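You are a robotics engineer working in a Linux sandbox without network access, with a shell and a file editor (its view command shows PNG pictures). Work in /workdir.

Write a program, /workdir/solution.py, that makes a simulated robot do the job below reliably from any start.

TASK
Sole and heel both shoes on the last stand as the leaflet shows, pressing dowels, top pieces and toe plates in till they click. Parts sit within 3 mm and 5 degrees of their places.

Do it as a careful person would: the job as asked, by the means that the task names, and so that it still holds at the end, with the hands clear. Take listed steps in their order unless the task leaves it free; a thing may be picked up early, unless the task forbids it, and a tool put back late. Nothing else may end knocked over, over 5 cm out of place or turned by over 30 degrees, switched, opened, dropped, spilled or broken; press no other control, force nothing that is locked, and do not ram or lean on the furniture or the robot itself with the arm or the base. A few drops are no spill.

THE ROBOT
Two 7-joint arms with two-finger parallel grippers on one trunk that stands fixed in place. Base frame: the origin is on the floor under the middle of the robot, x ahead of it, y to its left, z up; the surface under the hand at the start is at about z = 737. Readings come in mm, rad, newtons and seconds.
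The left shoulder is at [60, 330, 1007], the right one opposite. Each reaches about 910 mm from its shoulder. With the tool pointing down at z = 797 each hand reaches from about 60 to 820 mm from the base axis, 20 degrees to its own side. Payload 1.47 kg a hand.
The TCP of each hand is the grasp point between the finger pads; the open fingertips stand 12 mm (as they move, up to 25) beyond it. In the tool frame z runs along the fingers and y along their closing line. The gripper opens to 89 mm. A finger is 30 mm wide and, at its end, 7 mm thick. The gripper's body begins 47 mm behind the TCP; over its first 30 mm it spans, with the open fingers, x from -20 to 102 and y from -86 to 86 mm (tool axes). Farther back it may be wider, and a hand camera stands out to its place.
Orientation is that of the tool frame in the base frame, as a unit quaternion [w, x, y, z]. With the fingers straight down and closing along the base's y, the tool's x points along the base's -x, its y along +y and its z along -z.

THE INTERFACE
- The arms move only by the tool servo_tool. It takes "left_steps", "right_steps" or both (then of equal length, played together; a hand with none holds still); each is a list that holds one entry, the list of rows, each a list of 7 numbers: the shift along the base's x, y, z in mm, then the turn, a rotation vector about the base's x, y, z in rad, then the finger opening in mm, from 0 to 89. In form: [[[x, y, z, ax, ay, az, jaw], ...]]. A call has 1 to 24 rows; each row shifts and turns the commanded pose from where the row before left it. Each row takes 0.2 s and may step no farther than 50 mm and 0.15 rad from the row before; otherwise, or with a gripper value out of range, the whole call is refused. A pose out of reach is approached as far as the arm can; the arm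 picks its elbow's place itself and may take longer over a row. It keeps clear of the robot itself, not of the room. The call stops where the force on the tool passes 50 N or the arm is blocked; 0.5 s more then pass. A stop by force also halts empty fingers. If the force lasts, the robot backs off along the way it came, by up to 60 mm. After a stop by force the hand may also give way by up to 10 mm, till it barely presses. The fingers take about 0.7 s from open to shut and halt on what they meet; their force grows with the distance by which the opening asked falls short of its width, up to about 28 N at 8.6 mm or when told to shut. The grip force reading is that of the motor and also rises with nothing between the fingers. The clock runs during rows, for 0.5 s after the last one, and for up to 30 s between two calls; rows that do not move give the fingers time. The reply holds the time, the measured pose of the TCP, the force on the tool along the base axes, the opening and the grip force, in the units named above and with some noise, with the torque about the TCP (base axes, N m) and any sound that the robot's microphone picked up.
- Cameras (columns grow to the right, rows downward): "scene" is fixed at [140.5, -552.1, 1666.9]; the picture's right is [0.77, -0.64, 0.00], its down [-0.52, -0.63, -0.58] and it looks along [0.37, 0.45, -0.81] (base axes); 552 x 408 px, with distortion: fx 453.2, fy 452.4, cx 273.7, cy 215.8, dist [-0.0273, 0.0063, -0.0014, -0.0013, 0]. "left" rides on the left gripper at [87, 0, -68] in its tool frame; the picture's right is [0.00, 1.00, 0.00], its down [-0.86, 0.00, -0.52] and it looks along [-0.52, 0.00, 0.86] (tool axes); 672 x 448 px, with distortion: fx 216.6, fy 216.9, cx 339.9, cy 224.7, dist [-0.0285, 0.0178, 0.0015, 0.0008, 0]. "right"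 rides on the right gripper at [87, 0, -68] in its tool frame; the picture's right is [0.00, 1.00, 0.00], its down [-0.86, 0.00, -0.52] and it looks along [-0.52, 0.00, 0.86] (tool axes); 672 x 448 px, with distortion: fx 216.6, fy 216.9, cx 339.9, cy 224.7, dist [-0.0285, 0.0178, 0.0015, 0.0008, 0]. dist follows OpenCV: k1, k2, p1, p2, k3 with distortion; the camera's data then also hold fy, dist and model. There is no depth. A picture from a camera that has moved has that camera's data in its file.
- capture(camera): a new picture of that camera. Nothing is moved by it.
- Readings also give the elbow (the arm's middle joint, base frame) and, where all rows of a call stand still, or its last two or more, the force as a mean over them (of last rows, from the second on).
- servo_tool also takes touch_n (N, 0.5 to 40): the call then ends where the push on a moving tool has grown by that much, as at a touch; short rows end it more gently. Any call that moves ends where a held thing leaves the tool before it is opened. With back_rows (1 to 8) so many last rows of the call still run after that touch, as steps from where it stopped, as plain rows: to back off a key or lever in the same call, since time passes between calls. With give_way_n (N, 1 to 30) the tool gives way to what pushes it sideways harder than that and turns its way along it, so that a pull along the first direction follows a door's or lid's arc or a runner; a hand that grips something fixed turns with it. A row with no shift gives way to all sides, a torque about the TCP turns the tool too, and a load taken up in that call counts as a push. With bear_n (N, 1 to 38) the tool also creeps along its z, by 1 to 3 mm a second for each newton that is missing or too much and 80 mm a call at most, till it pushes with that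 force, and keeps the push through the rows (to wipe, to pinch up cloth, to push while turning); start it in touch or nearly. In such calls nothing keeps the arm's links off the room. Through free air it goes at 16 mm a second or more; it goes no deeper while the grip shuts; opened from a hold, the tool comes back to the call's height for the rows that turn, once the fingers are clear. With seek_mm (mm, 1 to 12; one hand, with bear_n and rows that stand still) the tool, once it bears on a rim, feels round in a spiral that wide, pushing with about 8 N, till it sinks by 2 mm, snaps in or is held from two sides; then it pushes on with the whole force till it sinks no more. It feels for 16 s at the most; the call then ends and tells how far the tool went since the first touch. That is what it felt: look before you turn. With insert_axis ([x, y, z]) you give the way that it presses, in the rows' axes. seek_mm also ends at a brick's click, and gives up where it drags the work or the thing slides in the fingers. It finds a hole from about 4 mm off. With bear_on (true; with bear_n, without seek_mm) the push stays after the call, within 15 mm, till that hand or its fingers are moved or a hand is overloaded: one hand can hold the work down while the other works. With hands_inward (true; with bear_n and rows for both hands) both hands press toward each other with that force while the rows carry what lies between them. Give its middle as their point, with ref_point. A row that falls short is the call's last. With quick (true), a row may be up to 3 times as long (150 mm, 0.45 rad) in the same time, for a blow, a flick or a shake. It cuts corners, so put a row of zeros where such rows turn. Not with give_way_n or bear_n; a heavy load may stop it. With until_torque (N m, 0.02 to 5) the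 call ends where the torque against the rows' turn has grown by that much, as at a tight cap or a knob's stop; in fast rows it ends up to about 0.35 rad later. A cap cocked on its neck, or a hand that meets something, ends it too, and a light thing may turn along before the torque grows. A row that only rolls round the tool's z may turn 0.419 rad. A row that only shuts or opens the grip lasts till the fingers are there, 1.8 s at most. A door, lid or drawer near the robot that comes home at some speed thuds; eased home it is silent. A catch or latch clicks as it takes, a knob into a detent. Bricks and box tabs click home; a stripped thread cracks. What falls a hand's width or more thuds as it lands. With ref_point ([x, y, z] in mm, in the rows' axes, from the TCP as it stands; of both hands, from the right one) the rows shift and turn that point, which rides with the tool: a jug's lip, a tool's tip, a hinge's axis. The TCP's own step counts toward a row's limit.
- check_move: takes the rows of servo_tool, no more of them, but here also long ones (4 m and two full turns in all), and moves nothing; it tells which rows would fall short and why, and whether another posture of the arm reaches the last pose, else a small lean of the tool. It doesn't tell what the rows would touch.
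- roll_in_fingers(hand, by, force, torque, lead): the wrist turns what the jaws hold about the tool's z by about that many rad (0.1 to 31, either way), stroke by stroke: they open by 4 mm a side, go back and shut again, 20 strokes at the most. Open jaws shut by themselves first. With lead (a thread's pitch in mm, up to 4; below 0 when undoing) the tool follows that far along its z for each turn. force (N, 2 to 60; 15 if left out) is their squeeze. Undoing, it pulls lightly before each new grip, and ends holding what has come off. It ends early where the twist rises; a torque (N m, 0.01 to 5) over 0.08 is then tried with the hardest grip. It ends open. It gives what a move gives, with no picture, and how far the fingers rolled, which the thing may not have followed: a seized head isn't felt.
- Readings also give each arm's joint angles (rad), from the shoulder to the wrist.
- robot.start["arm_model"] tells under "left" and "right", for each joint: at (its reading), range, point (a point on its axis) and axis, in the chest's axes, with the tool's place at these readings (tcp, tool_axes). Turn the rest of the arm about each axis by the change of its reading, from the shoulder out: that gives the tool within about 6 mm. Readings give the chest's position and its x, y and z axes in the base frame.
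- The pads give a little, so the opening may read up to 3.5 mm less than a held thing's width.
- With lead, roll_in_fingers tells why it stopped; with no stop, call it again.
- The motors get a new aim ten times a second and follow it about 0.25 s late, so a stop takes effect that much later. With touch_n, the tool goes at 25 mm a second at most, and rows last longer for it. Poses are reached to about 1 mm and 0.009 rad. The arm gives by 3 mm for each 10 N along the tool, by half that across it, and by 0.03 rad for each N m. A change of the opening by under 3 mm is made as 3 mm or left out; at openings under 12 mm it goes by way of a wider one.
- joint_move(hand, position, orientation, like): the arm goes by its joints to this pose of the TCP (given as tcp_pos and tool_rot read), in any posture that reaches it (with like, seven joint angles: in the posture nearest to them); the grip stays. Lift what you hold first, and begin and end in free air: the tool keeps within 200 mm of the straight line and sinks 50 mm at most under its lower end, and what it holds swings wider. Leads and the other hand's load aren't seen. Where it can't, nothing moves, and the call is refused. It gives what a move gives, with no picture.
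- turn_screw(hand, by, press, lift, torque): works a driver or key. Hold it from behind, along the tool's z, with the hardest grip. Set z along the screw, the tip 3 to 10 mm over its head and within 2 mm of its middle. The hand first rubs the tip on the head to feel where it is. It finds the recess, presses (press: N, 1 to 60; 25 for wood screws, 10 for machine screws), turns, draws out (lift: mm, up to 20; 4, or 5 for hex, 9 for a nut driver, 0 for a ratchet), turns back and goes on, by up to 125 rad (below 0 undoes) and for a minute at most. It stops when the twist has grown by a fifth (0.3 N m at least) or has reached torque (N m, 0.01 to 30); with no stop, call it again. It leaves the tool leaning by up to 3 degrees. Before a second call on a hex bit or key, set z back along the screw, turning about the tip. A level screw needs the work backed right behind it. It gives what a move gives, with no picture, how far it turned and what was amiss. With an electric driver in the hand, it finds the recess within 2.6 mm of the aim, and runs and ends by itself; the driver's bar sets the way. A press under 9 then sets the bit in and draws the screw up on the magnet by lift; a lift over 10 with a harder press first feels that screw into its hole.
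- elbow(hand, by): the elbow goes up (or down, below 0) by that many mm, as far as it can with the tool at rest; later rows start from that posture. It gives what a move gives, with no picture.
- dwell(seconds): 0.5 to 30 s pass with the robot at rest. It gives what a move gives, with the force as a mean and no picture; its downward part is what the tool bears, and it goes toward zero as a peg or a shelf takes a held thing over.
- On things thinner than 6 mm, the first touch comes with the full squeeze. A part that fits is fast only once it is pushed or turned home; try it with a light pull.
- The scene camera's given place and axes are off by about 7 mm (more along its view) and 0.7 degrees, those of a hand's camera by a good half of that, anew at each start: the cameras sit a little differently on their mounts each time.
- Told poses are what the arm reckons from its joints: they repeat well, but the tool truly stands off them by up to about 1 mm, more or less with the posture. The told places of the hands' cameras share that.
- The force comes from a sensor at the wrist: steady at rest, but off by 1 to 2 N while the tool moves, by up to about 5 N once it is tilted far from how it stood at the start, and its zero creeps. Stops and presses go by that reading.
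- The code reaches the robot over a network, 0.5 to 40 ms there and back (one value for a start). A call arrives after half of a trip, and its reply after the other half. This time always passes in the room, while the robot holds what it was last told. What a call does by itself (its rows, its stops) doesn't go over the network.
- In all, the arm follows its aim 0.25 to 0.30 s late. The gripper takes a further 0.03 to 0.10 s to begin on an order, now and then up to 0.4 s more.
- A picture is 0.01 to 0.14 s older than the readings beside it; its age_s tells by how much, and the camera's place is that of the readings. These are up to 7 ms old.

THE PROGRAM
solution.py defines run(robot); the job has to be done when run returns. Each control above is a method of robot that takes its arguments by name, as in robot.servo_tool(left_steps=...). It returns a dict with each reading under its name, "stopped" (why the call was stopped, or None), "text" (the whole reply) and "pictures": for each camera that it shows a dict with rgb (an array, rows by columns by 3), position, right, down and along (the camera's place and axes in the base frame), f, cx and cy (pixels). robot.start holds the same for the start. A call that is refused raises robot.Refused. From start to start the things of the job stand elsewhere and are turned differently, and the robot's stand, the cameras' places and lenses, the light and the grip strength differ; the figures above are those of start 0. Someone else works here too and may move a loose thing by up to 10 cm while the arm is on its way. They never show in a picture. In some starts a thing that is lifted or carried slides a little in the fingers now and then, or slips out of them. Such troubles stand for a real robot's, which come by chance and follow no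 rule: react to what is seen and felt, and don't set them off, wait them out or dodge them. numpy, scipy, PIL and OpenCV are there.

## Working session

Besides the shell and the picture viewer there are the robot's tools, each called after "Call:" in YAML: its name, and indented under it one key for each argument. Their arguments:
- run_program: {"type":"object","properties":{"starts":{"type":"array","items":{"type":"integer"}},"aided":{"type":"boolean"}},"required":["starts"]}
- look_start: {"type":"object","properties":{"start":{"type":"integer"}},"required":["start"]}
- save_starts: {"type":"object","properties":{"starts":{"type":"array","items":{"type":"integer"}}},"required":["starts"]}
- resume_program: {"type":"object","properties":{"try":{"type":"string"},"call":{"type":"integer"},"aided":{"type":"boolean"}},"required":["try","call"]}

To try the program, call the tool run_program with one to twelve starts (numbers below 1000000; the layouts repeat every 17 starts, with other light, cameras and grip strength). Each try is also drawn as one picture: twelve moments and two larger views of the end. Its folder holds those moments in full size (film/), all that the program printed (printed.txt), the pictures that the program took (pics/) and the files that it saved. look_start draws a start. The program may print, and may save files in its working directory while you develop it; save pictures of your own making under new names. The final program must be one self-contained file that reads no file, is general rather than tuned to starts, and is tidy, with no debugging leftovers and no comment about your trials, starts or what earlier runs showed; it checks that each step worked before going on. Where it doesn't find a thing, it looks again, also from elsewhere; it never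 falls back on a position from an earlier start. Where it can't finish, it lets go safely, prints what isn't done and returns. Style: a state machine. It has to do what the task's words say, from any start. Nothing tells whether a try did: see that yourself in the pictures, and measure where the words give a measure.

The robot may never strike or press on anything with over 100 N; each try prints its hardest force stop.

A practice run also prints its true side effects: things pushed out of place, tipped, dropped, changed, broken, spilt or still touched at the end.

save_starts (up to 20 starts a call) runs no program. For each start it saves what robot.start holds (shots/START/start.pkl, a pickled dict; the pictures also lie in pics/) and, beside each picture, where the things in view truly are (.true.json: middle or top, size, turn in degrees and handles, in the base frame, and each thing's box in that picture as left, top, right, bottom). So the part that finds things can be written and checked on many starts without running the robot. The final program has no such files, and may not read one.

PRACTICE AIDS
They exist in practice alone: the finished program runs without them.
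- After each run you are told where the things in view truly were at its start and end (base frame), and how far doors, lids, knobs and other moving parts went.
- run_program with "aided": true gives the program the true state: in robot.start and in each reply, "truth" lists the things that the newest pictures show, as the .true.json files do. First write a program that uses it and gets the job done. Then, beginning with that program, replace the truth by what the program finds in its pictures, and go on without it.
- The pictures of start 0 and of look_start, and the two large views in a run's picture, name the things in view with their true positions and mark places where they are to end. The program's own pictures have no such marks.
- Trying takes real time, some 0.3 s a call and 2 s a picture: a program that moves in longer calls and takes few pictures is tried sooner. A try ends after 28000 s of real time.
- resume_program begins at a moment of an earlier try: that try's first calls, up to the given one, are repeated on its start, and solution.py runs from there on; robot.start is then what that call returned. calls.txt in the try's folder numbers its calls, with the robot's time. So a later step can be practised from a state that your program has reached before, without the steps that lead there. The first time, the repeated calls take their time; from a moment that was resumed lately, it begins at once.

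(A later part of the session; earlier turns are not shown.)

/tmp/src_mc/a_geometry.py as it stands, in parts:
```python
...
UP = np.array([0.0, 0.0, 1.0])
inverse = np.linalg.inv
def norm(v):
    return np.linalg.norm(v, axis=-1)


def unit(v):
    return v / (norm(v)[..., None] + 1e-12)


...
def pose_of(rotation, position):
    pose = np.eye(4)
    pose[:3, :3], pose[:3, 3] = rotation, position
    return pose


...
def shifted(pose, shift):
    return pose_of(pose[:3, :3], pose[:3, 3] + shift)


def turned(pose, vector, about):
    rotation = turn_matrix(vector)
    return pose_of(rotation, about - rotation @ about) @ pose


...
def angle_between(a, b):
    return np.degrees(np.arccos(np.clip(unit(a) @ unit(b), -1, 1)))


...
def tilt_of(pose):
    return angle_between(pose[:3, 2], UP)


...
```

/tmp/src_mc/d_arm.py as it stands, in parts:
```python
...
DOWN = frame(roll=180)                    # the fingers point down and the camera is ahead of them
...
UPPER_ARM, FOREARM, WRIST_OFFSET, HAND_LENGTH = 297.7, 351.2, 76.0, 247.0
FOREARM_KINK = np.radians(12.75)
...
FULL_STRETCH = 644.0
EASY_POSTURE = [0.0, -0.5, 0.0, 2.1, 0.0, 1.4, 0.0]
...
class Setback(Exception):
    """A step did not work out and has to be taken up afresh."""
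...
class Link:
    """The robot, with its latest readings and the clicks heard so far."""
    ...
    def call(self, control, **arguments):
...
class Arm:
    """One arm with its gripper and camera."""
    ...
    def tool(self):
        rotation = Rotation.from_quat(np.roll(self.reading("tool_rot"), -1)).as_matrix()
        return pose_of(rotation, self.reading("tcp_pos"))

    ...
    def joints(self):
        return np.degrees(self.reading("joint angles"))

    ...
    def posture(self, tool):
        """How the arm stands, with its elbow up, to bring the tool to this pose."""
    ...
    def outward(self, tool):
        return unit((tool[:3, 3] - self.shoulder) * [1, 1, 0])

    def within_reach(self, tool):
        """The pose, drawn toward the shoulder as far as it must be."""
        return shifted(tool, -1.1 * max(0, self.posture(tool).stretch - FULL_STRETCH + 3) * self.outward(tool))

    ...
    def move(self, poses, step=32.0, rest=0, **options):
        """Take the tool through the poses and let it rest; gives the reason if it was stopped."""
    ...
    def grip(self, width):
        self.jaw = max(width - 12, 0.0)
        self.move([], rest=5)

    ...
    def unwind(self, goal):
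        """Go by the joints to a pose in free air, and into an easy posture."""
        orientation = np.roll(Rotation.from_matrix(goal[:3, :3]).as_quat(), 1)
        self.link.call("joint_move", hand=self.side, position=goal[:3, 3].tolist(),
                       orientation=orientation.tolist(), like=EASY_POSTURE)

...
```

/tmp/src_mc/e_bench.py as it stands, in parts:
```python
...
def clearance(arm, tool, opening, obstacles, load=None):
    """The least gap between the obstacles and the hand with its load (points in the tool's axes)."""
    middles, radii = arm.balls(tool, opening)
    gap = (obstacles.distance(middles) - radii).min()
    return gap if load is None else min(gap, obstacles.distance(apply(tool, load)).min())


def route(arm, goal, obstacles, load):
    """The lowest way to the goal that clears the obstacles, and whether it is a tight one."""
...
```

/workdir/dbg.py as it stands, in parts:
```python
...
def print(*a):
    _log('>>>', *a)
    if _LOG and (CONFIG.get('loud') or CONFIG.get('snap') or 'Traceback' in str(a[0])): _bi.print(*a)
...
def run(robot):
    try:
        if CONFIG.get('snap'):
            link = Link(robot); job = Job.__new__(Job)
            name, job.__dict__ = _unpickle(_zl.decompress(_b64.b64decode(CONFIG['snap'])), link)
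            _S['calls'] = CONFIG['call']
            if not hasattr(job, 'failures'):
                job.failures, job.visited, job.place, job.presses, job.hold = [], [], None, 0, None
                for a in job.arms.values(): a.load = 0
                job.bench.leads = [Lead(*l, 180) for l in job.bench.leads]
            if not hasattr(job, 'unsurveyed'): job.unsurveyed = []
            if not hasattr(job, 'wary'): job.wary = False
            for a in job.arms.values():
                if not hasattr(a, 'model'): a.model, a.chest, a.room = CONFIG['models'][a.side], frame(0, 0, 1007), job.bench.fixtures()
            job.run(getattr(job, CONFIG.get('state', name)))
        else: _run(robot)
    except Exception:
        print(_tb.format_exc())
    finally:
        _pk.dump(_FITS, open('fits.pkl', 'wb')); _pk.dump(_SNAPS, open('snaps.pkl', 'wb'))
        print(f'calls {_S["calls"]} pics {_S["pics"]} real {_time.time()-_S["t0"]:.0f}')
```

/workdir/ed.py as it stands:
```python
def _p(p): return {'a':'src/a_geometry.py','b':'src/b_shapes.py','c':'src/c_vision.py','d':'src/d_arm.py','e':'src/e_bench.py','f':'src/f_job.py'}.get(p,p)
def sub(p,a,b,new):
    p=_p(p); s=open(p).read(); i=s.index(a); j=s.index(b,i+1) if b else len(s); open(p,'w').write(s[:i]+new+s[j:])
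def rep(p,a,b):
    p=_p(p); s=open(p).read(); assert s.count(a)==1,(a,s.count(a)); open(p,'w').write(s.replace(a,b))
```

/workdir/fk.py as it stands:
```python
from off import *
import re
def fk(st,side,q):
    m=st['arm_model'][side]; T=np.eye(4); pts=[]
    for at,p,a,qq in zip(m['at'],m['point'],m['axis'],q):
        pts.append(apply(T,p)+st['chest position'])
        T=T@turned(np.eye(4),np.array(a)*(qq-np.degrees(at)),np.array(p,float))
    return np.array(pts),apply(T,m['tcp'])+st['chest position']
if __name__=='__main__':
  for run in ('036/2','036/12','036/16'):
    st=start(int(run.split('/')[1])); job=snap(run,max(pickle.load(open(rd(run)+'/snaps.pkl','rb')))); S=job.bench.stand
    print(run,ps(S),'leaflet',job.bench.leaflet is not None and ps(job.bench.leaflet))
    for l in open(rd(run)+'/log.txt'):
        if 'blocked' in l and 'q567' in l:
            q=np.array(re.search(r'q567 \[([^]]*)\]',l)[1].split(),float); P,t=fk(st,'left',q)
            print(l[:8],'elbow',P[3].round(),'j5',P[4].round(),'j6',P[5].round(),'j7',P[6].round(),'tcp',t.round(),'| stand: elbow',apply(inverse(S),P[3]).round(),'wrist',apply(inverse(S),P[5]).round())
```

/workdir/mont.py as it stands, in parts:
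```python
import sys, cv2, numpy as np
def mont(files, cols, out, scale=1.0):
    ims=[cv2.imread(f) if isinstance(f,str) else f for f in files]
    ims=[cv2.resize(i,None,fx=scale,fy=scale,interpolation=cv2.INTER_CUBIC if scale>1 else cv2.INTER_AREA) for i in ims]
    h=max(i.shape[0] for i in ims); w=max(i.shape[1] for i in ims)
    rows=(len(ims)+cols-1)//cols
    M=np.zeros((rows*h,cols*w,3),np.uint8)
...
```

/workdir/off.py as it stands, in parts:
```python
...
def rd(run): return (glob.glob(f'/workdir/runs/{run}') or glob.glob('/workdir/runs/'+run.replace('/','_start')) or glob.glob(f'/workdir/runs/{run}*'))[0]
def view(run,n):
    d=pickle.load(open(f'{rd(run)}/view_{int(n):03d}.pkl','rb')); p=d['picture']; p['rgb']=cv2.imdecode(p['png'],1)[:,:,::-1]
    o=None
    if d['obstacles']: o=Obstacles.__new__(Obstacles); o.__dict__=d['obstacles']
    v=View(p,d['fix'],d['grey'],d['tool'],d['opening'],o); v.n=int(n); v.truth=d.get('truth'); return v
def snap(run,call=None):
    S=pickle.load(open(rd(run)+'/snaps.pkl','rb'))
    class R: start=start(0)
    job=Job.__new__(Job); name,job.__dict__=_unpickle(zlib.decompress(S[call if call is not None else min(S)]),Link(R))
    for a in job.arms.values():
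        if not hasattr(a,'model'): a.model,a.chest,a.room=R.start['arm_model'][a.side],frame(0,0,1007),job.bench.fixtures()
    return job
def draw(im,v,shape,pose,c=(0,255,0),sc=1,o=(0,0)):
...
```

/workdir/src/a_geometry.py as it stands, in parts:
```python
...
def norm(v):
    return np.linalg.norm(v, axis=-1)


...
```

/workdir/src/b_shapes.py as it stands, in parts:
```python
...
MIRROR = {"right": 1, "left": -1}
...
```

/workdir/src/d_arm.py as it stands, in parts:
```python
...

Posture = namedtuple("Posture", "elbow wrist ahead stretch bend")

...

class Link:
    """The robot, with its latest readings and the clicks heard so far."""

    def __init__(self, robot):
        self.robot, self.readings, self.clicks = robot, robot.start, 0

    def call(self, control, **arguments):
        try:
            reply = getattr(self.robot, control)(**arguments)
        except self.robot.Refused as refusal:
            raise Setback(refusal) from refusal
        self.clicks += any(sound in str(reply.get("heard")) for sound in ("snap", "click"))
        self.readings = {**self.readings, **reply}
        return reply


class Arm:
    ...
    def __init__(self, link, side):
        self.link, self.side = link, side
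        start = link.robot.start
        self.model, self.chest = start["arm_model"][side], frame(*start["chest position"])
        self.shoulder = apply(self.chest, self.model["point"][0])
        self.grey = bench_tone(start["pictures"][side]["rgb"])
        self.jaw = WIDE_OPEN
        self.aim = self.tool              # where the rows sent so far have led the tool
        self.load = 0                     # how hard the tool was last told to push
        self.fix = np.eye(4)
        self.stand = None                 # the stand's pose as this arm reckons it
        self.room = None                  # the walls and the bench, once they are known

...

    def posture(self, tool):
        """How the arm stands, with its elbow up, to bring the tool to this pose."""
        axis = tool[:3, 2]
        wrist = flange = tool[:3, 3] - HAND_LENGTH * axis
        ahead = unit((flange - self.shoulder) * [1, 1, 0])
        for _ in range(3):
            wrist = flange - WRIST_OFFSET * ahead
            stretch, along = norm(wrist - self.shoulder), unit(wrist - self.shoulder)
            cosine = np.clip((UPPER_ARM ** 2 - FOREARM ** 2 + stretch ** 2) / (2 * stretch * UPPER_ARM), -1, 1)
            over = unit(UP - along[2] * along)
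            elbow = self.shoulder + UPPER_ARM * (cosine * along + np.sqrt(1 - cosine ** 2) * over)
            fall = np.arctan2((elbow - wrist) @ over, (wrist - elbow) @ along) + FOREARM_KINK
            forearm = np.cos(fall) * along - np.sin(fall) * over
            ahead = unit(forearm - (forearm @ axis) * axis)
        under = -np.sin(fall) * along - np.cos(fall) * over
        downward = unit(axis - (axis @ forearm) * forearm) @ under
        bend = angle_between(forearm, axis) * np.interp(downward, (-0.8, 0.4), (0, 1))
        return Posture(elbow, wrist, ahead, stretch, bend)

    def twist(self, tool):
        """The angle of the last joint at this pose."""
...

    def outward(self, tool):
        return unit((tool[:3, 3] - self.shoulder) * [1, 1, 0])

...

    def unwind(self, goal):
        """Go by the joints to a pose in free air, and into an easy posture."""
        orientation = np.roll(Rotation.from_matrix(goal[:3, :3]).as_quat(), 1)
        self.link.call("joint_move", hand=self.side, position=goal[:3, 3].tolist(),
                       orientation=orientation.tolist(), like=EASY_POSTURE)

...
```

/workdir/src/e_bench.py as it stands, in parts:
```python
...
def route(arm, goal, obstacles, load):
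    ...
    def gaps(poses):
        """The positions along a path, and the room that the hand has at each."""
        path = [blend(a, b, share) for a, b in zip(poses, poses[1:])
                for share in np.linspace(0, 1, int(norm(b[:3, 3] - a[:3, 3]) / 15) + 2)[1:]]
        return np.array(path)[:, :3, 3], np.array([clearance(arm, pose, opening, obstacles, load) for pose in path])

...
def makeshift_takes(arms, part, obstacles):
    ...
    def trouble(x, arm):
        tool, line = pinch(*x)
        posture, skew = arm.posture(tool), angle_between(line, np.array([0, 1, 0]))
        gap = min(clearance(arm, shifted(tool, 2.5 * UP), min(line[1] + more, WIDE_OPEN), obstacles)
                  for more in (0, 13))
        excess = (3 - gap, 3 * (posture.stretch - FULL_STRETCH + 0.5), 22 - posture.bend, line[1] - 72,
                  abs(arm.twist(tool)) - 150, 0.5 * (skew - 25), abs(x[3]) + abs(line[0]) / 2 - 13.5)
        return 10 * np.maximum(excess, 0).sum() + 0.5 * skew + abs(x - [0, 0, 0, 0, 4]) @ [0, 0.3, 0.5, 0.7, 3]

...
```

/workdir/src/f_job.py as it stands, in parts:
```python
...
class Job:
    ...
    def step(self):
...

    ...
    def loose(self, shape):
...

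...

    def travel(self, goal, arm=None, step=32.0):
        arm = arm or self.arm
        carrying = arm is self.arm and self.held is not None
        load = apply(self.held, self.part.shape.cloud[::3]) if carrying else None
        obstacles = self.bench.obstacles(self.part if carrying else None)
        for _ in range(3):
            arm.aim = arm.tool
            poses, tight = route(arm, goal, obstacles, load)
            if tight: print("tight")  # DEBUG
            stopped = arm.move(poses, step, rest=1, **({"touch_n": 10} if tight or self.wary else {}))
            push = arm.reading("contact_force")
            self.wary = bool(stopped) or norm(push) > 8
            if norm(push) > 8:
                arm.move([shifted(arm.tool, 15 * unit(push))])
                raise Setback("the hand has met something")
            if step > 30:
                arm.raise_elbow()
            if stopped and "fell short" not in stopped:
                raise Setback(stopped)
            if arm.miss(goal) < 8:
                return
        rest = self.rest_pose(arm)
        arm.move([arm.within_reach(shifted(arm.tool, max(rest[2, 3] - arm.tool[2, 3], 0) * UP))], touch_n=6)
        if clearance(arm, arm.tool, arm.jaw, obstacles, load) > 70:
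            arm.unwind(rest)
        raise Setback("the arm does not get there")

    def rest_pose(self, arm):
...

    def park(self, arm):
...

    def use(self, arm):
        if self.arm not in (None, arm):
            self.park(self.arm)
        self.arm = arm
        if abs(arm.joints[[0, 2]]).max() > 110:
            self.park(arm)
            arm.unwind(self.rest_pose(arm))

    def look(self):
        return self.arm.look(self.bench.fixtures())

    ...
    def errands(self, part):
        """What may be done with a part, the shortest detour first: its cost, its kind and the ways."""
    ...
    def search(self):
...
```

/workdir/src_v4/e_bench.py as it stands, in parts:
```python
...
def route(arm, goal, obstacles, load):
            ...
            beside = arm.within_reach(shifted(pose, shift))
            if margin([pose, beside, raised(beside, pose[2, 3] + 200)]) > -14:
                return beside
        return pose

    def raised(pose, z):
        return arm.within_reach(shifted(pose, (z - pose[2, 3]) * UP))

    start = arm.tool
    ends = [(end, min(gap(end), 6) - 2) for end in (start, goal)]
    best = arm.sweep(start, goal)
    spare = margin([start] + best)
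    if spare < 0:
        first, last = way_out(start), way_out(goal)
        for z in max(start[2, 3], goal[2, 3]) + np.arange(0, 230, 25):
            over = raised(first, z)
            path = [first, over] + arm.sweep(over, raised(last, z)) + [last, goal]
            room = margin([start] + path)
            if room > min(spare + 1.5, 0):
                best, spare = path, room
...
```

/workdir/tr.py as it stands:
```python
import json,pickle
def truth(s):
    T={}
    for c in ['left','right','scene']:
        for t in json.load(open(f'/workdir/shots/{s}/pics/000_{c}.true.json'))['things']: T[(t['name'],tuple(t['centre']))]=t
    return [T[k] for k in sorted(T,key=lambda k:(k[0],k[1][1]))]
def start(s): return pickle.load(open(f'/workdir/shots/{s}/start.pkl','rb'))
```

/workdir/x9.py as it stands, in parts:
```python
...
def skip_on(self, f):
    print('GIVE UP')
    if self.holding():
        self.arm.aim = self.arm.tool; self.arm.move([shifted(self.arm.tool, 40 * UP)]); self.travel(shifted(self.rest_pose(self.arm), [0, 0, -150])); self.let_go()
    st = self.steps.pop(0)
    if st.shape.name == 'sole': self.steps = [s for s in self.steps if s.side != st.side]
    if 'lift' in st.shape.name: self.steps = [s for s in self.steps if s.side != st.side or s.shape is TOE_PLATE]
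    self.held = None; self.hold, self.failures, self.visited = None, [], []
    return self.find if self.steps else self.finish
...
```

```bash
cd /workdir && grep -n -B7 "does not get there" runs/038_start5/log.txt | sed -E 's/F \[.*q567/q/; s/\{.left hand out.*\(row/(/; s/\{.right hand out.*\(row/(/; s/ +/ /g' | grep -v "==\|tight\|view" | cut -c1-230 | head -42
```

```text
1149- #685 t1358 l elbow {'hand': 'left', 'by': 112.67522197053472} -> [499.6, 180.9, 896.4] q [ -35. 46. 59. 91. 172. -58. -122.] E-45/200/401 {'left hand out of reach, approached as far as the arm can': 'row 1', 'stops so far': 
1151- #687 t1360 l 7 [ 62.04 -49.8 3.58] j89 -> [548.8, 141.2, 899.8] q [ -1. 74. 62. 30. 150. -96. -138.] E-149/230/512 ( 6: joint 6 at its end (1 is at the shoulder); short by 13.0 mm and 0.087 rad)', 'stops so far': '1, the har
1152- #688 t1361 l 2 [ 12.84 -10.1 0.18] j89 -> [548.9, 141.4, 899.8] q [ -1. 74. 62. 30. 150. -96. -138.] E-149/230/512 ( 1: joint 6 at its end (1 is at the shoulder); short by 16.0 mm and 0.105 rad)', 'stops so far': '1, the har
1153- #689 t1361 l 2 [ 12.74 -10.3 0.18] j89 -> [548.9, 141.4, 899.8] q [ -1. 74. 62. 30. 150. -96. -138.] E-149/230/512 ( 1: joint 6 at its end (1 is at the shoulder); short by 16.0 mm and 0.105 rad)', 'stops so far': '1, the har
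1154- #690 t1363 l 4 [ 0. 0. 121.22] j89 {'touch_n': 6} -> [547.5, 142.0, 910.0] q [ 1. 71. 49. 30. 163. -96. -141.] E-155/229/512 ( 1: joint 5, 6 at its end (1 is at the shoulder); short by 20.0 mm and 0.0 rad)', 'stops so far': 
1155- TRUTH
1156:>>> Setback: the arm does not get there
--
1361- #872 t1604 l elbow {'hand': 'left', 'by': 112.67882973768519} -> [498.9, 182.0, 896.3] q [ -35. 46. 58. 91. 172. -58. -123.] E-45/200/401 {'left hand out of reach, approached as far as the arm can': 'row 1', 'stops so far': 
1363- #874 t1606 l 7 [ 61.84 -49.57 3.68] j89 -> [548.6, 141.6, 899.2] q [ -0. 72. 54. 31. 158. -94. -140.] E-142/228/511 ( 6: joint 6 at its end (1 is at the shoulder); short by 13.0 mm and 0.087 rad)', 'stops so far': '1, the ha
1364- #875 t1607 l 2 [12.14 -9.17 0.78] j89 -> [548.4, 141.4, 899.6] q [ -0. 72. 54. 31. 158. -94. -140.] E-140/228/511 ( 1: joint 6 at its end (1 is at the shoulder); short by 15.0 mm and 0.105 rad)', 'stops so far': '1, the hard
1365- #876 t1608 l 2 [12.34 -8.97 0.38] j89 -> [548.4, 141.5, 899.5] q [ -0. 72. 54. 31. 158. -94. -140.] E-140/228/511 ( 1: joint 6 at its end (1 is at the shoulder); short by 15.0 mm and 0.105 rad)', 'stops so far': '1, the hard
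1366- #877 t1609 l 4 [ 0. 0. 121.52] j89 {'touch_n': 6} -> [547.3, 141.9, 911.3] q [ 2. 70. 43. 30. 167. -95. -143.] E-157/229/512 ( 1: joint 5, 6 at its end (1 is at the shoulder); short by 19.0 mm and 0.0 rad)', 'stops so far': 
1367- TRUTH [462. 63. 748.] t90
1368:>>> Setback: the arm does not get there
--
1667- #1126 t1975 l elbow {'hand': 'left', 'by': 91.63802404221678} -> [509.6, 156.3, 808.7] q [ -25. 40. 48. 103. 166. -35. -126.] E-32/157/364 {'left hand out of reach, approached as far as the arm can': 'row 1', 'stops so far':
1668- #1127 t1976 l elbow {'hand': 'left', 'by': 85.62319923462428} -> [509.6, 156.3, 808.7] q [ -24. 39. 45. 103. 169. -35. -129.] E-31/153/364 {'left hand out of reach, approached as far as the arm can': 'row 1', 'stops so far':
1669- #1128 t1976 l elbow {'hand': 'left', 'by': 83.72319923462419} -> [509.5, 156.2, 808.7] q [ -24. 40. 45. 103. 169. -35. -129.] E-31/153/364 {'left hand out of reach, approached as far as the arm can': 'row 1', 'stops so far':
1670- #1129 t1979 l 13 [220.13 52.91 3.58] j62 -> [681.7, 199.1, 810.0] q [ 6. 77. 47. 23. 130. -72. -153.] E25/207/501 ( 10: the arm is stretched; short by 10.0 mm and 0.035 rad)', 'stops so far': '1, the hardest at 52 N'}
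1671- #1130 t1980 l 3 [48.3 10.86 1.67] j62 -> [683.2, 199.5, 810.5] q [ 5. 76. 47. 27. 130. -71. -151.] E5/201/500 ( 1: the arm is stretched; short by 23.0 mm and 0.052 rad)', 'stops so far': '1, the hardest at 52 N'}
1672- #1131 t1981 l 3 [46.8 10.46 1.17] j62 -> [683.2, 199.3, 810.6] q [ 5. 76. 47. 27. 130. -71. -151.] E5/201/500 ( 1: the arm is stretched; short by 24.0 mm and 0.052 rad)', 'stops so far': '1, the hardest at 52 N'}
1673- #1132 t1982 l 5 [ 0. 0. 150.3] j62 {'touch_n': 6} -> [682.0, 199.4, 831.9] q [ 1. 78. 70. 30. 108. -77. -147.] E-16/205/500 ( 1: the arm is stretched; short by 10.0 mm and 0.0 rad)', 'stops so far': '1, the hardest at 52 N'}
1674:>>> Setback: the arm does not get there
--
1679- plan left cost 101 w54.5 (False, 0, 32, 0) pick [788.84 157.75 768.25] yaw 179.8 tilt 163.9 put [520.57 38.4 890.96] yaw -0.3 tilt 159.5
1680->>> HOLD l 101 54 (0, 0, 32, 0) 
1681- #1133 t1984 l 23 [ 67.35 -54.51 25. ] j62 -> [680.5, 199.7, 849.6] q [ 1. 79. 81. 29. 97. -81. -147.] E-21/210/500 ( 2: the arm is stretched; short by 8.0 mm and 0.0 rad)', 'stops so far': '1, the hardest at 52 N'}
1682- #1134 t1986 l 9 [ 22.86 -18.26 0. ] j62 {'touch_n': 10} -> [681.5, 197.6, 848.5] q [ 1. 80. 84. 30. 94. -82. -152.] E-24/210/500 ( 4: the arm is stretched; short by 6.0 mm and 0.087 rad)', 'stops so far': '1, the hardest at 
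1683- #1135 t1987 l 12 [ 32.37 -25.51 0. ] j62 {'touch_n': 10} -> [682.4, 195.7, 848.4] q [ 1. 80. 86. 30. 92. -82. -156.] E-34/210/500 ( 4: the arm is stretched; short by 4.0 mm and 0.052 rad)', 'stops so far': '1, the hardest at
1684- #1136 t1988 l 3 [ 0. 0. 86.31] j62 {'touch_n': 6} -> [680.9, 195.9, 862.5] q [ 3. 79. 87. 27. 91. -84. -158.] E7/213/500 ( 1: the arm is stretched; short by 15.0 mm and 0.0 rad)', 'stops so far': '1, the hardest at 52 N'}
1685:>>> Setback: the arm does not get there
--
1690- plan left cost 101 w77.8 (False, 180, 0, 0) pick [715.77 153.89 775.66] yaw 0.9 tilt 174.4 put [594.06 40.76 892.47] yaw 179.7 tilt 180.0
1691->>> HOLD l 101 78 (0, 180, 0, 0) 
1692- #1137 t1990 l 4 [ -5.99 9.47 -25.57] j86 {'touch_n': 10} -> [680.9, 195.7, 862.4] q [ 3. 79. 87. 27. 91. -84. -158.] E6/213/500 ( 1: the arm is stretched; short by 9.0 mm and 0.122 rad)', 'stops so far': '1, the hardest at 5
1693- #1138 t1991 l 4 [ -5.99 9.67 -25.47] j86 -> [680.9, 195.7, 862.4] q [ 3. 79. 87. 27. 91. -84. -158.] E6/213/500 ( 1: the arm is stretched; short by 9.0 mm and 0.122 rad)', 'stops so far': '1, the hardest at 52 N'}
1694- #1139 t1992 l 4 [ -5.99 9.67 -25.47] j86 -> [680.9, 195.7, 862.4] q [ 3. 79. 87. 27. 91. -84. -158.] E6/213/500 ( 1: the arm is stretched; short by 9.0 mm and 0.122 rad)', 'stops so far': '1, the hardest at 52 N'}
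1695- #1140 t1993 l 2 [ 0. 0. 63.45] j86 {'touch_n': 6} -> [678.7, 196.0, 872.9] q [ 2. 78. 87. 27. 92. -85. -158.] E0/214/500 ( 1: the arm is stretched; short by 22.0 mm and 0.0 rad)', 'stops so far': '1, the hardest at 52 N'}
1696:>>> Setback: the arm does not get there
--
1701- plan left cost 120 w77.3 (False, 180, 0, 0) pick [697.86 153.11 777.28] yaw 0.9 tilt 174.4 put [612.06 41.17 892.63] yaw 179.7 tilt 180.0
```

```bash
cd /workdir && cat > t51.py <<'E'
from fk import *
st=start(12)
for side,q in (('left',[60,36,18,106,-67,62,122]),('left',[64,53,6,67,-21,88,-26]),('right',[-19,-29,0,134,0,75,-19]),('left',[18,-38,46,168,126,9,-177])):
    P,t=fk(st,side,np.array(q,float)); print(side,*P.round().astype(int),t.round())
E
python3 t51.py; grep -B22 "#685 " runs/038_start5/log.txt | sed -E 's/F \[.*q567/q/; s/\{.left hand out.*\(row/(/; s/\{.stops so.*//; s/ +/ /g' | grep -v "view\|fit \|elbow" | cut -c1-170; echo; grep -B18 -A12 "#834 " runs/038_start7/log.txt | sed -E 's/F \[.*q567/q/; s/\{.left hand out.*\(row/(/; s/\{.stops so.*//; s/ +/ /g' | grep -v "view\|fit " | cut -c1-170
```

```text
>>> left [  60  330 1007] [  60  330 1007] [ 146  181 1244] [ 152  138 1215] [ 188 -140 1003] [ 188 -140 1003] [ 229 -187  897] [ 330. -164.  789.]
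>>> left [  60  330 1007] [  60  330 1007] [ 163  120 1183] [ 172   89 1142] [ 291 -225 1039] [ 291 -225 1039] [ 323 -239  921] [ 338. -162.  793.]
>>> right [  60 -330 1007] [  60 -330 1007] [ -74 -284 1263] [ -31 -299 1289] [ 301 -413 1275] [ 301 -413 1275] [ 373 -438 1178] [ 373. -438. 1028.]
>>> left [  60  330 1007] [  60  330 1007] [-111  386 1238] [ -96  341 1260] [ 135  155 1072] [ 135  155 1072] [ 234  167 1000] [316.  93. 898.]
== find [7] dowel left call 665 real 3247
== search [7] dowel left call 665 real 3247
>>> tight
 #666 t1338 l 2 [ 6.02 19.91 24.94] j89 {'touch_n': 10} -> [481.4, 121.4, 821.4] q [ -33. 56. 59. 96. 169. -46. -127.] E-51/218/388 
 #670 t1342 l 2 [ 6.02 19.91 24.94] j89 {'touch_n': 10} -> [487.8, 141.4, 847.3] q [ -35. 53. 61. 95. 168. -49. -124.] E-50/216/389 
 #674 t1347 l 2 [ 6.02 19.91 24.94] j89 {'touch_n': 10} -> [493.8, 160.7, 871.7] q [ -35. 50. 61. 93. 169. -53. -123.] E-48/208/394 
 #678 t1352 l 2 [ 6.02 19.91 24.94] j89 {'touch_n': 10} -> [499.3, 181.2, 897.1] q [ -37. 47. 61. 91. 169. -58. -120.] E-47/205/400 
 #682 t1355 l 1 [0. 0. 0.] j89 {'touch_n': 10} -> [499.6, 180.9, 896.4] q [ -35. 46. 59. 91. 172. -58. -122.] E-45/200/401 

 #816 t1882 l 24 [-46.31 -54.77 75. ] j89 {'touch_n': 10} -> [346.6, 129.8, 898.7] q [ 15. -37. 21. 171. 100. 26. 49.] E14/70/199 
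 #817 t1883 l elbow {'hand': 'left', 'by': 20.479516928989142} -> [346.6, 129.9, 898.7] q [ 24. -35. 13. 171. 99. 21. 47.] E8/42/197 
 #818 t1884 l 6 [-12.73 -15.06 0. ] j89 {'touch_n': 10} -> [334.4, 115.4, 898.2] q [ 21. -37. 27. 171. 111. 16. 11.] E9/73/251 
 #819 t1886 l elbow {'hand': 'left', 'by': 34.1669534715536} -> [334.2, 115.3, 898.1] q [ 33. -34. 16. 169. 116. 10. 3.] E2/42/252 {'left hand out of reach, approached as
 #820 t1887 l 3 [-8.1 -9.59 -0. ] j89 {'touch_n': 10} -> [326.2, 105.0, 898.2] q [ 25. -35. 30. 168. 124. 9. -14.] E8/62/248 
 #821 t1888 l elbow {'hand': 'left', 'by': 29.372712996564132} -> [326.2, 105.5, 898.0] q [ 46. -29. -0. 161. 154. -0. -59.] E-5/25/248 
 #822 t1891 l 11 [-5.34 -6.31 0. ] j89 {'touch_n': 10} -> [320.8, 98.5, 897.9] q [ 28. -32. 30. 165. 131. 4. -99.] E9/55/251 
 #823 t1892 l elbow {'hand': 'left', 'by': 22.168771543202183} -> [320.5, 98.5, 898.6] q [ 35. -29. 19. 162. 145. 0. -120.] E4/25/250 
 #824 t1894 l 5 [-1.51 -1.79 0. ] j89 {'touch_n': 10} -> [319.0, 97.4, 898.2] q [ 28. -32. 30. 165. 135. 3. -139.] E10/55/249 
 #825 t1895 l elbow {'hand': 'left', 'by': 21.557163209507962} -> [318.9, 97.1, 898.4] q [ 34. -29. 20. 162. 148. 0. -159.] E6/31/250 
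 #826 t1896 l 4 [-1.21 -1.43 0. ] j89 {'touch_n': 10} -> [317.4, 95.6, 897.6] q [ 24. -34. 37. 166. 131. 5. -161.] E14/77/248 
 #827 t1897 l elbow {'hand': 'left', 'by': 27.633036002731842} -> [317.5, 95.2, 898.0] q [ 26. -32. 34. 165. 135. 3. -167.] E12/67/248 {'left hand out of reach, approache
 #828 t1898 l elbow {'hand': 'left', 'by': 23.675133816255766} -> [317.5, 95.3, 897.9] q [ 26. -32. 34. 165. 135. 3. -167.] E12/68/249 {'left hand out of reach, approache
 #829 t1899 l elbow {'hand': 'left', 'by': 23.774370567849928} -> [317.5, 95.3, 898.0] q [ 26. -32. 34. 165. 135. 3. -167.] E13/68/248 {'left hand out of reach, approache
 #830 t1900 l 2 [-0.6 -0.71 0. ] j89 {'touch_n': 10} -> [317.3, 94.3, 898.6] q [ 19. -36. 43. 167. 127. 8. -169.] E18/99/247 
 #831 t1900 l elbow {'hand': 'left', 'by': 36.17583537634914} -> [317.3, 94.5, 898.3] q [ 20. -36. 42. 167. 129. 7. -171.] E17/94/247 {'left hand out of reach, approached
 #832 t1901 l elbow {'hand': 'left', 'by': 33.223719963139274} -> [317.2, 94.6, 898.2] q [ 20. -36. 42. 167. 129. 7. -171.] E17/94/247 {'left hand out of reach, approache
 #833 t1902 l elbow {'hand': 'left', 'by': 33.19107207843604} -> [317.2, 94.6, 898.3] q [ 20. -36. 42. 167. 129. 7. -171.] E17/94/247 {'left hand out of reach, approached
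 #834 t1903 l 2 [-0.6 -0.71 0. ] j89 {'touch_n': 10} -> [316.4, 94.2, 898.0] q [ 18. -38. 46. 168. 126. 9. -177.] E20/111/245 ( 2: the arm would meet the robot's body; sh
 #835 t1904 l elbow {'hand': 'left', 'by': 40.749220987333956} -> [316.4, 93.9, 898.2] q [ 18. -38. 46. 168. 126. 9. -176.] E20/110/246 {'left hand out of reach, approach
 #836 t1905 l elbow {'hand': 'left', 'by': 41.136348649356705} -> [316.4, 94.0, 898.2] q [ 18. -38. 46. 168. 126. 9. -176.] E20/110/246 {'left hand out of reach, approach
 #837 t1906 l elbow {'hand': 'left', 'by': 41.10898989393786} -> [316.4, 94.0, 898.2] q [ 18. -38. 46. 168. 126. 9. -176.] E20/110/246 {'left hand out of reach, approache
>>> tight
 #838 t1908 l 2 [25. 0. 1.25] j89 {'touch_n': 10} -> [341.7, 93.9, 898.8] q [ 6. -38. 51. 166. 122. 16. -176.] E21/124/262 
 #839 t1908 l elbow {'hand': 'left', 'by': 48.24220671806006} -> [341.7, 94.0, 898.9] q [ 6. -38. 51. 166. 122. 15. -176.] E21/124/262 {'left hand out of reach, approache
 #840 t1909 l elbow {'hand': 'left', 'by': 48.20958160395321} -> [341.7, 94.0, 898.8] q [ 6. -38. 51. 166. 122. 15. -176.] E21/124/262 {'left hand out of reach, approache
 #841 t1910 l elbow {'hand': 'left', 'by': 48.22775620855987} -> [341.7, 94.0, 898.8] q [ 6. -38. 51. 166. 122. 15. -176.] E21/124/262 {'left hand out of reach, approache
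 #842 t1911 l 2 [-2.45 -2.05 -0.03] j89 {'touch_n': 10} -> [339.1, 92.1, 899.2] q [ 6. -38. 52. 166. 126. 15. -164.] E22/126/258 
 #843 t1912 l elbow {'hand': 'left', 'by': 48.42155250003293} -> [339.7, 91.9, 900.0] q [ 12. -33. 44. 164. 130. 11. -172.] E16/94/259 {'left hand out of reach, approache
 #844 t1913 l elbow {'hand': 'left', 'by': 34.452787577261006} -> [339.6, 91.8, 899.8] q [ 12. -33. 44. 164. 130. 11. -172.] E16/94/258 {'left hand out of reach, approach
 #845 t1914 l elbow {'hand': 'left', 'by': 34.480237539279415} -> [339.6, 91.8, 899.9] q [ 12. -33. 44. 164. 130. 11. -172.] E16/94/259 {'left hand out of reach, approach
```

```bash
cd /workdir && cat > t52.py <<'E'
from fk import *
def fkT(st,side,q):
    m=st['arm_model'][side]; T=np.eye(4)
    for at,p,a,qq in zip(m['at'],m['point'],m['axis'],q): T=T@turned(np.eye(4),np.array(a)*(qq-np.degrees(at)),np.array(p,float))
    R=Rotation.from_quat(np.roll(st[side+'_tool_rot'],-1)).as_matrix()
    return shifted(T@pose_of(R,m['tcp']),st['chest position'])
if __name__=='__main__':
  rows=[]
  for d in glob.glob('runs/03[468]_*'):
    n=int(d.split('start')[-1]); st=start(n)
    class R: start=st
    arms={s:Arm(Link(R),s) for s in MIRROR}; state=''
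    for l in open(d+'/log.txt'):
        if l.startswith('== '): state=l.split()[1]
        m=re.search(r'#(\d+) t\d+ ([lr]) .*q567 \[([^]]*)\] E(-?\d+)',l)
        if m:
            q=np.array(m[3].split(),float); s={'l':'left','r':'right'}[m[2]]
            if q[5]<22 or abs(q[4])>95:
                T=fkT(st,s,q); p=arms[s].posture(T); rows.append((d[5:],int(m[1]),state,m[2],*q[4:6].astype(int).tolist(),'E',int(m[4]),'bend',round(p.bend),round(p.stretch),'tilt',round(180-tilt_of(T))))
  last=None
  for r in rows:
    if not last or r[0]!=last[0] or r[1]-last[1]>4: _bi.print(*r)
    last=r
E
sed -i 's/^from fk import \*/from fk import *\nimport builtins as _bi/' t52.py; python3 t52.py | head -70
```

```text
038_start14 655 search l 137 -12 E 32 bend 12 262 tilt 39
038_start14 826 search l 152 -73 E -43 bend 67 362 tilt 6
038_start14 853 search l 147 -73 E -35 bend 62 376 tilt 4
038_start14 1022 search l -79 19 E 2 bend 17 262 tilt 35
038_start14 1143 search l 47 21 E 0 bend 21 354 tilt 32
038_start14 1191 search l -78 20 E 2 bend 17 262 tilt 35
036_start9 500 search l 39 10 E 2 bend 9 257 tilt 28
038_start7 342 search l 12 19 E -15 bend 26 207 tilt 30
038_start7 804 search l 23 18 E 8 bend 17 213 tilt 31
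038_start7 816 search l 100 26 E 14 bend 8 199 tilt 48
034_start23 120 approach r 12 19 E 5 bend 18 396 tilt 16
038_start12 710 approach r -98 61 E -20 bend 31 420 tilt 55
034_start27 509 carry l 58 10 E 7 bend 7 487 tilt 46
034_start27 523 press l -32 14 E 22 bend 25 531 tilt 48
038_start3 836 search l -97 46 E -5 bend 24 323 tilt 52
038_start9 800 search l -33 19 E -15 bend 16 245 tilt 30
038_start9 1001 search l 15 9 E 6 bend 9 251 tilt 31
038_start9 1114 grasp l -99 46 E -6 bend 22 303 tilt 47
038_start9 1147 search r 28 17 E -5 bend 19 408 tilt 32
036_start15 584 search r -39 20 E 20 bend 36 272 tilt 35
036_start4 370 approach l -15 13 E 0 bend 13 365 tilt 31
038_start2 329 search r -102 43 E 2 bend 21 227 tilt 54
038_start2 424 search r -101 39 E 6 bend 21 231 tilt 54
038_start2 515 search r 20 21 E 11 bend 20 265 tilt 21
036_start16 278 grasp r 43 20 E 2 bend 19 238 tilt 15
036_start1 97 grasp r 12 21 E 1 bend 21 242 tilt 3
038_start5 416 search l 162 -1 E 14 bend 0 299 tilt 42
038_start5 477 approach l 156 -74 E -40 bend 72 350 tilt 5
038_start5 783 search l 151 -76 E -48 bend 72 352 tilt 5
038_start5 970 search l 151 -75 E -47 bend 71 347 tilt 5
036_start2 604 search l 19 2 E 9 bend 4 230 tilt 33
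036_start2 766 search r -2 21 E 15 bend 26 219 tilt 25
```

```bash
cd /workdir && cp -r src src_v6 && cat > e2.py <<'E'
from ed import *
rep('d','''Posture = namedtuple("Posture", "elbow wrist ahead stretch bend")''','''# How an arm stands: stretch is from shoulder to wrist, bend and twist are the angles of the last
# two joints, and berth is how much nearer the robot would let it come to the other arm at rest.
Posture = namedtuple("Posture", "elbow wrist stretch bend twist berth")''')
rep('d','''        self.grey = bench_tone''','''        self.rest = shifted(DOWN, self.shoulder + [310, -110 * MIRROR[side], 20])
        self.grey = bench_tone''')
sub('d','''    def posture(self, tool):''','''    def outward(''','''    def posture(self, tool):
        return posture_at(tool.tobytes(), tuple(self.shoulder), tuple(self.rest[:3, 3]))

    def twist(self, tool):
        return self.posture(tool).twist

    def strain(self, tool):
        """How awkward a pose is for the arm; infinite where it is out of reach."""
        _, _, stretch, bend, twist, berth = self.posture(tool)
        if not 205 < stretch < FULL_STRETCH or abs(twist) > 160 or bend < 18 or berth < 12:
            return np.inf
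        return (max(0, stretch - 625, 8 * (stretch - 637), 0.2 * (260 - stretch))
                + max(0.03 * abs(twist), 0.4 * (abs(twist) - 105)) + max(0, 30 - bend))

    def leeway(self, tool):
        """How far a pose is from those at which the wrist flips over or the robot meets itself."""
        posture = self.posture(tool)
        return min(posture.bend - 6, posture.stretch - 190, posture.berth)

''')
rep('d','''class Link:''','''@functools.lru_cache(maxsize=4096)
def posture_at(tool, shoulder, rest):
    """How an arm stands, with its elbow up, to bring the tool to a pose (given as bytes)."""
    axis, tcp = (tool := np.frombuffer(tool).reshape(4, 4))[:3, 2:].T
    wrist = flange = tcp - HAND_LENGTH * axis
    ahead = unit((flange - shoulder) * [1, 1, 0])
    for _ in range(3):
        wrist = flange - WRIST_OFFSET * ahead
        stretch, along = norm(wrist - shoulder), unit(wrist - shoulder)
        cosine = np.clip((UPPER_ARM ** 2 - FOREARM ** 2 + stretch ** 2) / (2 * stretch * UPPER_ARM), -1, 1)
        over = unit(UP - along[2] * along)
        elbow = shoulder + UPPER_ARM * (cosine * along + np.sqrt(1 - cosine ** 2) * over)
        fall = np.arctan2((elbow - wrist) @ over, (wrist - elbow) @ along) + FOREARM_KINK
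        forearm = np.cos(fall) * along - np.sin(fall) * over
        ahead = unit(forearm - (forearm @ axis) * axis)
    under = -np.sin(fall) * along - np.cos(fall) * over
    downward = unit(axis - (axis @ forearm) * forearm) @ under
    bend = angle_between(forearm, axis) * np.interp(downward, (-0.8, 0.4), (0, 1))
    twist = np.degrees(np.arctan2(-ahead @ tool[:3, 1], ahead @ tool[:3, 0]))
    other_arm = np.array([[shoulder], [rest + 80 * UP], [rest + 230 * UP]]) * [1, -1, 1]
    return Posture(elbow, wrist, stretch, bend, twist, norm(other_arm - [wrist, tcp - 150 * axis]).min() - 235)


class Link:''')
rep('e','''        return np.array(path)[:, :3, 3], np.array([clearance(arm, pose, opening, obstacles, load) for pose in path])''','''        room = [min(clearance(arm, pose, opening, obstacles, load), arm.leeway(pose)) for pose in path]
        return np.array(path)[:, :3, 3], np.array(room)''')
rep('e','''abs(arm.twist(tool)) - 150, 0.5''','''abs(posture.twist) - 150, 15 - posture.berth, 0.5''')
rep('a','''    return np.linalg.norm(v, axis=-1)''','''    return np.sqrt(np.square(v).sum(-1))''')
sub('f','''        for _ in range(3):
            arm.aim = arm.tool
            poses''','''            poses, tight''','''        start = arm.tool
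        for _ in range(3):
            arm.aim = arm.tool
''')
sub('f','''        rest = self.rest_pose(arm)
''','''    def look(self):''','''        arm.move(route(arm, start, obstacles, load)[0], touch_n=6)
        arm.move([arm.within_reach(shifted(arm.tool, max((arm.rest - arm.tool)[2, 3], 0) * UP))], touch_n=6)
        if clearance(arm, arm.tool, arm.jaw, obstacles, load) > 70:
            arm.unwind()
        raise Setback("the arm does not get there")

    def use(self, arm):
        """Bring the other arm to rest, and this one into an easy posture if it has wound itself up."""
        if self.arm not in (None, arm):
            self.travel(self.arm.rest)
        self.arm = arm
        if abs(arm.joints[[0, 2, 4]]).max() > 110:
            self.travel(arm.rest)
            arm.unwind()

''')
sub('f','''    def travel(self, goal, arm=None, step=32.0):''','''        load = apply''','''    def travel(self, goal, step=32.0):
        """Take the hand to a pose by a free way; where it can't get there, take it back."""
        arm, carrying = self.arm, self.held is not None
''')
rep('f','''                self.park(self.arm)
        return None''','''                self.travel(self.arm.rest)
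        return None''')
sub('d','''    def unwind(self, goal):''','''    def view(''','''    def unwind(self):
        """Go by the joints to the resting pose, and into an easy posture."""
        orientation = np.roll(Rotation.from_matrix(self.rest[:3, :3]).as_quat(), 1)
        self.link.call("joint_move", hand=self.side, position=self.rest[:3, 3].tolist(),
                       orientation=orientation.tolist(), like=EASY_POSTURE)

''')
rep('x9.py','self.rest_pose(self.arm)','self.arm.rest')
rep('off.py','''    return job''','''        a.rest=shifted(DOWN, a.shoulder + [310, -110 * MIRROR[a.side], 20])
    return job''')
rep('dbg.py','''            job.run(getattr''','''                a.rest = shifted(DOWN, a.shoulder + [310, -110 * MIRROR[a.side], 20])
            job.run(getattr''')
E
python3 e2.py; grep -n "park\|rest_pose\|\.ahead" src/*.py; python3 --version; grep "^== plan \[7\]" runs/038_start12/log.txt | head -5; cat t22.py
```

```text
src/b_shapes.py:140:        self.ahead = self.lifted(flat + 0.2 * np.c_[-normal[:, 1], normal[:, 0]])
src/b_shapes.py:165:            apply(pose, [self.rim, self.ahead, self.inner, self.rim - self.thick * UP]))
Python 3.13.15
== plan [7] dowel left call 526 real 4096
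== plan [7] dowel left call 546 real 4250
== plan [7] dowel left call 559 real 4353
== plan [7] dowel left call 575 real 4456
== plan [7] dowel left call 592 real 4566
from t20 import *
for L in range(17):
    job=mk(L); o=[]; all_=leaflet_steps()
    for i,st in enumerate(all_[:18]):
        job.steps=all_[i:]; job.use=lambda a:None; t=time.time()
        import off; lg=off._log; off._log=lambda *a:None
        try: job.plan()
        except Setback: o.append(f'{i}:NONE'); continue
        finally: off._log=lg
        h=job.hold; o.append(f'{h.arm.side[0]}{h.cost:.0f}'+(f'/{job.errand}{(h.put-h.pick)[:2,3].round()}{tuple(map(int,h.manner))}' if job.errand!='insert' else ''))
        job.part.pose=job.shoe@st.place; job.bench.loose.remove(job.part); job.bench.fitted.append(job.part)
    print(L,*o)
```

```bash
cd /workdir && cat > t53.py <<'E'
from off import *
import cProfile
run,call=sys.argv[1],int(sys.argv[2])
job=snap(run,call); S=job.bench.stand; print(ps(S))
for part in job.loose(job.step.shape):
    print('part',ps(inverse(S)@part.pose), (inverse(S)@part.pose)[:3,2])
    t=time.time()
    for detour,errand,holds in job.errands(part):
        H=sorted(holds,key=lambda h:h.cost); print(detour,errand,len(H),f'{time.time()-t:.0f}s',*[f'| {h.arm.side[0]} {h.cost:.0f} w{h.grip.width:.0f} {h.grip.at} {tuple(map(int,h.manner))} t{180-tilt_of(h.pick@h.tool):.0f}/{180-tilt_of(h.put@h.tool):.0f}' for h in H[:2]])
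E
python3 t53.py 038/12 526;python3 t53.py 038/12 546; python3 t53.py 038/12 575; time python3 t22.py
```

```text
>>> [ 381.19 -112.72  863.15] yaw -3.8 tilt 0.0
>>> part [  23.14 -156.53 -119.2 ] yaw -94.6 tilt 90.0 [-1.    0.08  0.  ]
>>> 0 insert 0 1s
>>> 120 set down 0 19s
>>> 180 set down 14 35s | r 79 w40 None (0, 0, 0, 0) t12/16 | r 79 w40 None (0, 0, 0, 0) t12/16
>>> 280 set down 15 37s | r 81 w40 None (0, 0, 0, 0) t12/16 | r 81 w40 None (0, 0, 0, 0) t12/16
>>> [ 381.19 -112.72  863.15] yaw -3.8 tilt 0.0
>>> part [164.99  59.34  15.81] yaw 32.7 tilt 88.2 [ 0.52 -0.86  0.03]
>>> 0 insert 0 1s
>>> 120 set down 3 19s | r 137 w8 (4, 0, 28) (0, 0, -8, 0) t12/8 | r 139 w8 (4, 0, 28) (0, 180, 8, 0) t12/8
>>> 180 set down 16 35s | r 79 w40 None (0, 0, 0, 0) t0/10 | r 79 w40 None (0, 0, 0, 0) t0/10
>>> 280 set down 16 37s | r 78 w40 None (0, 0, 0, 0) t0/10 | r 78 w40 None (0, 0, 0, 0) t0/10
>>> [ 381.19 -112.72  863.15] yaw -3.8 tilt 0.0
>>> part [168.72  61.48  14.55] yaw 32.6 tilt 90.0 [-0.54  0.84 -0.  ]
>>> 0 insert 0 1s
>>> 120 set down 0 18s
>>> 180 set down 15 34s | r 104 w40 None (0, 0, 0, 0) t0/15 | r 104 w40 None (0, 0, 0, 0) t0/15
>>> 280 set down 16 36s | r 102 w40 None (0, 0, 0, 0) t0/15 | r 102 w40 None (0, 0, 0, 0) t0/15
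>>> 0 r74 l70 l58 r64 r67 r68 l62 l63 l64 r66 r59 l46 l45 r57 r69 l49 l60 r74
>>> 1 r77 l72 l62 r71 r63 r65 l68 l69 l40 r113 r66 l45 l46 r64 l75 l90 l66 r97
>>> 2 r81 l78 l68 r69 r71 r73 l74 l76 l64 r52 r51 l59 l60 r49 r58 l62 l67 r75
>>> 3 r72 l74 l70 r59 r62 r65 l76 l79 l54 r56 r54 l51 l59 r53 r55 l53 l63 r60
>>> 4 r73 l72 l60 r61 r65 r67 l60 l63 l64 r81 r48 l57 l56 r47 r54 l62 l66 r65
>>> 5 r71 l78 l66 r60 r64 r66 l69 l71 l84 r55 r49 l55 l55 r49 r54 l56 l68 r64
>>> 6 r73 l69 l63 r124 r67 r69 l69 l70 l37 r71 l64 l46 l49 r90 r68 r100 l59 r70
>>> 7 r77 l71 l59 r64 r67 r68 l64 l65 l104 r61 r55 l50 l50 r53 r68 l55 l63 r75
>>> 8 r77 l68 l63 r83 r71 r73 l69 l71 l131 r66 l63 l46 l50 r63 r63 r84 l58 r65
>>> 9 r68 l69 l53 r63 r66 r67 l60 l71 l55 r89 r59 l44 l54 r60 r60 l45 l59 r63
>>> 10 r72 l73 l67 r99 r64 r66 l73 l75 l42 r67 r65 l46 l55 r65 r65 l50 l61 r67
>>> 11 r76 l70 l59 r67 r68 r69 l59 l62 l100 r55 r52 l56 l55 r47 l78 r116 l58 r93
>>> 12 r79 l75 l73 r69 r73 r73 l69 l70 l73 r41 r54 l69 l69 r51 r66 l72 l74 r75
>>> 13 r69 l68 l58 r59 r63 r65 l63 l64 l88 r93 r54 l49 l49 r54 r56 l50 l58 r59
>>> 14 r72 l72 l59 r64 r70 r71 l62 l64 l46 r62 r60 l44 l44 r60 r61 l46 l61 r64
>>> 15 r73 l72 l62 r70 r66 r67 l67 l67 l57 r113 l66 l47 l44 r66 r66 l90 l61 r75
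>>> 16 r74 l79 l68 r63 r67 r68 l68 l71 r86 r46 r46 l65 l64 r44 r59 l68 l70 r70
real	6m46.090s
user	6m45.558s
sys	0m0.110s
```

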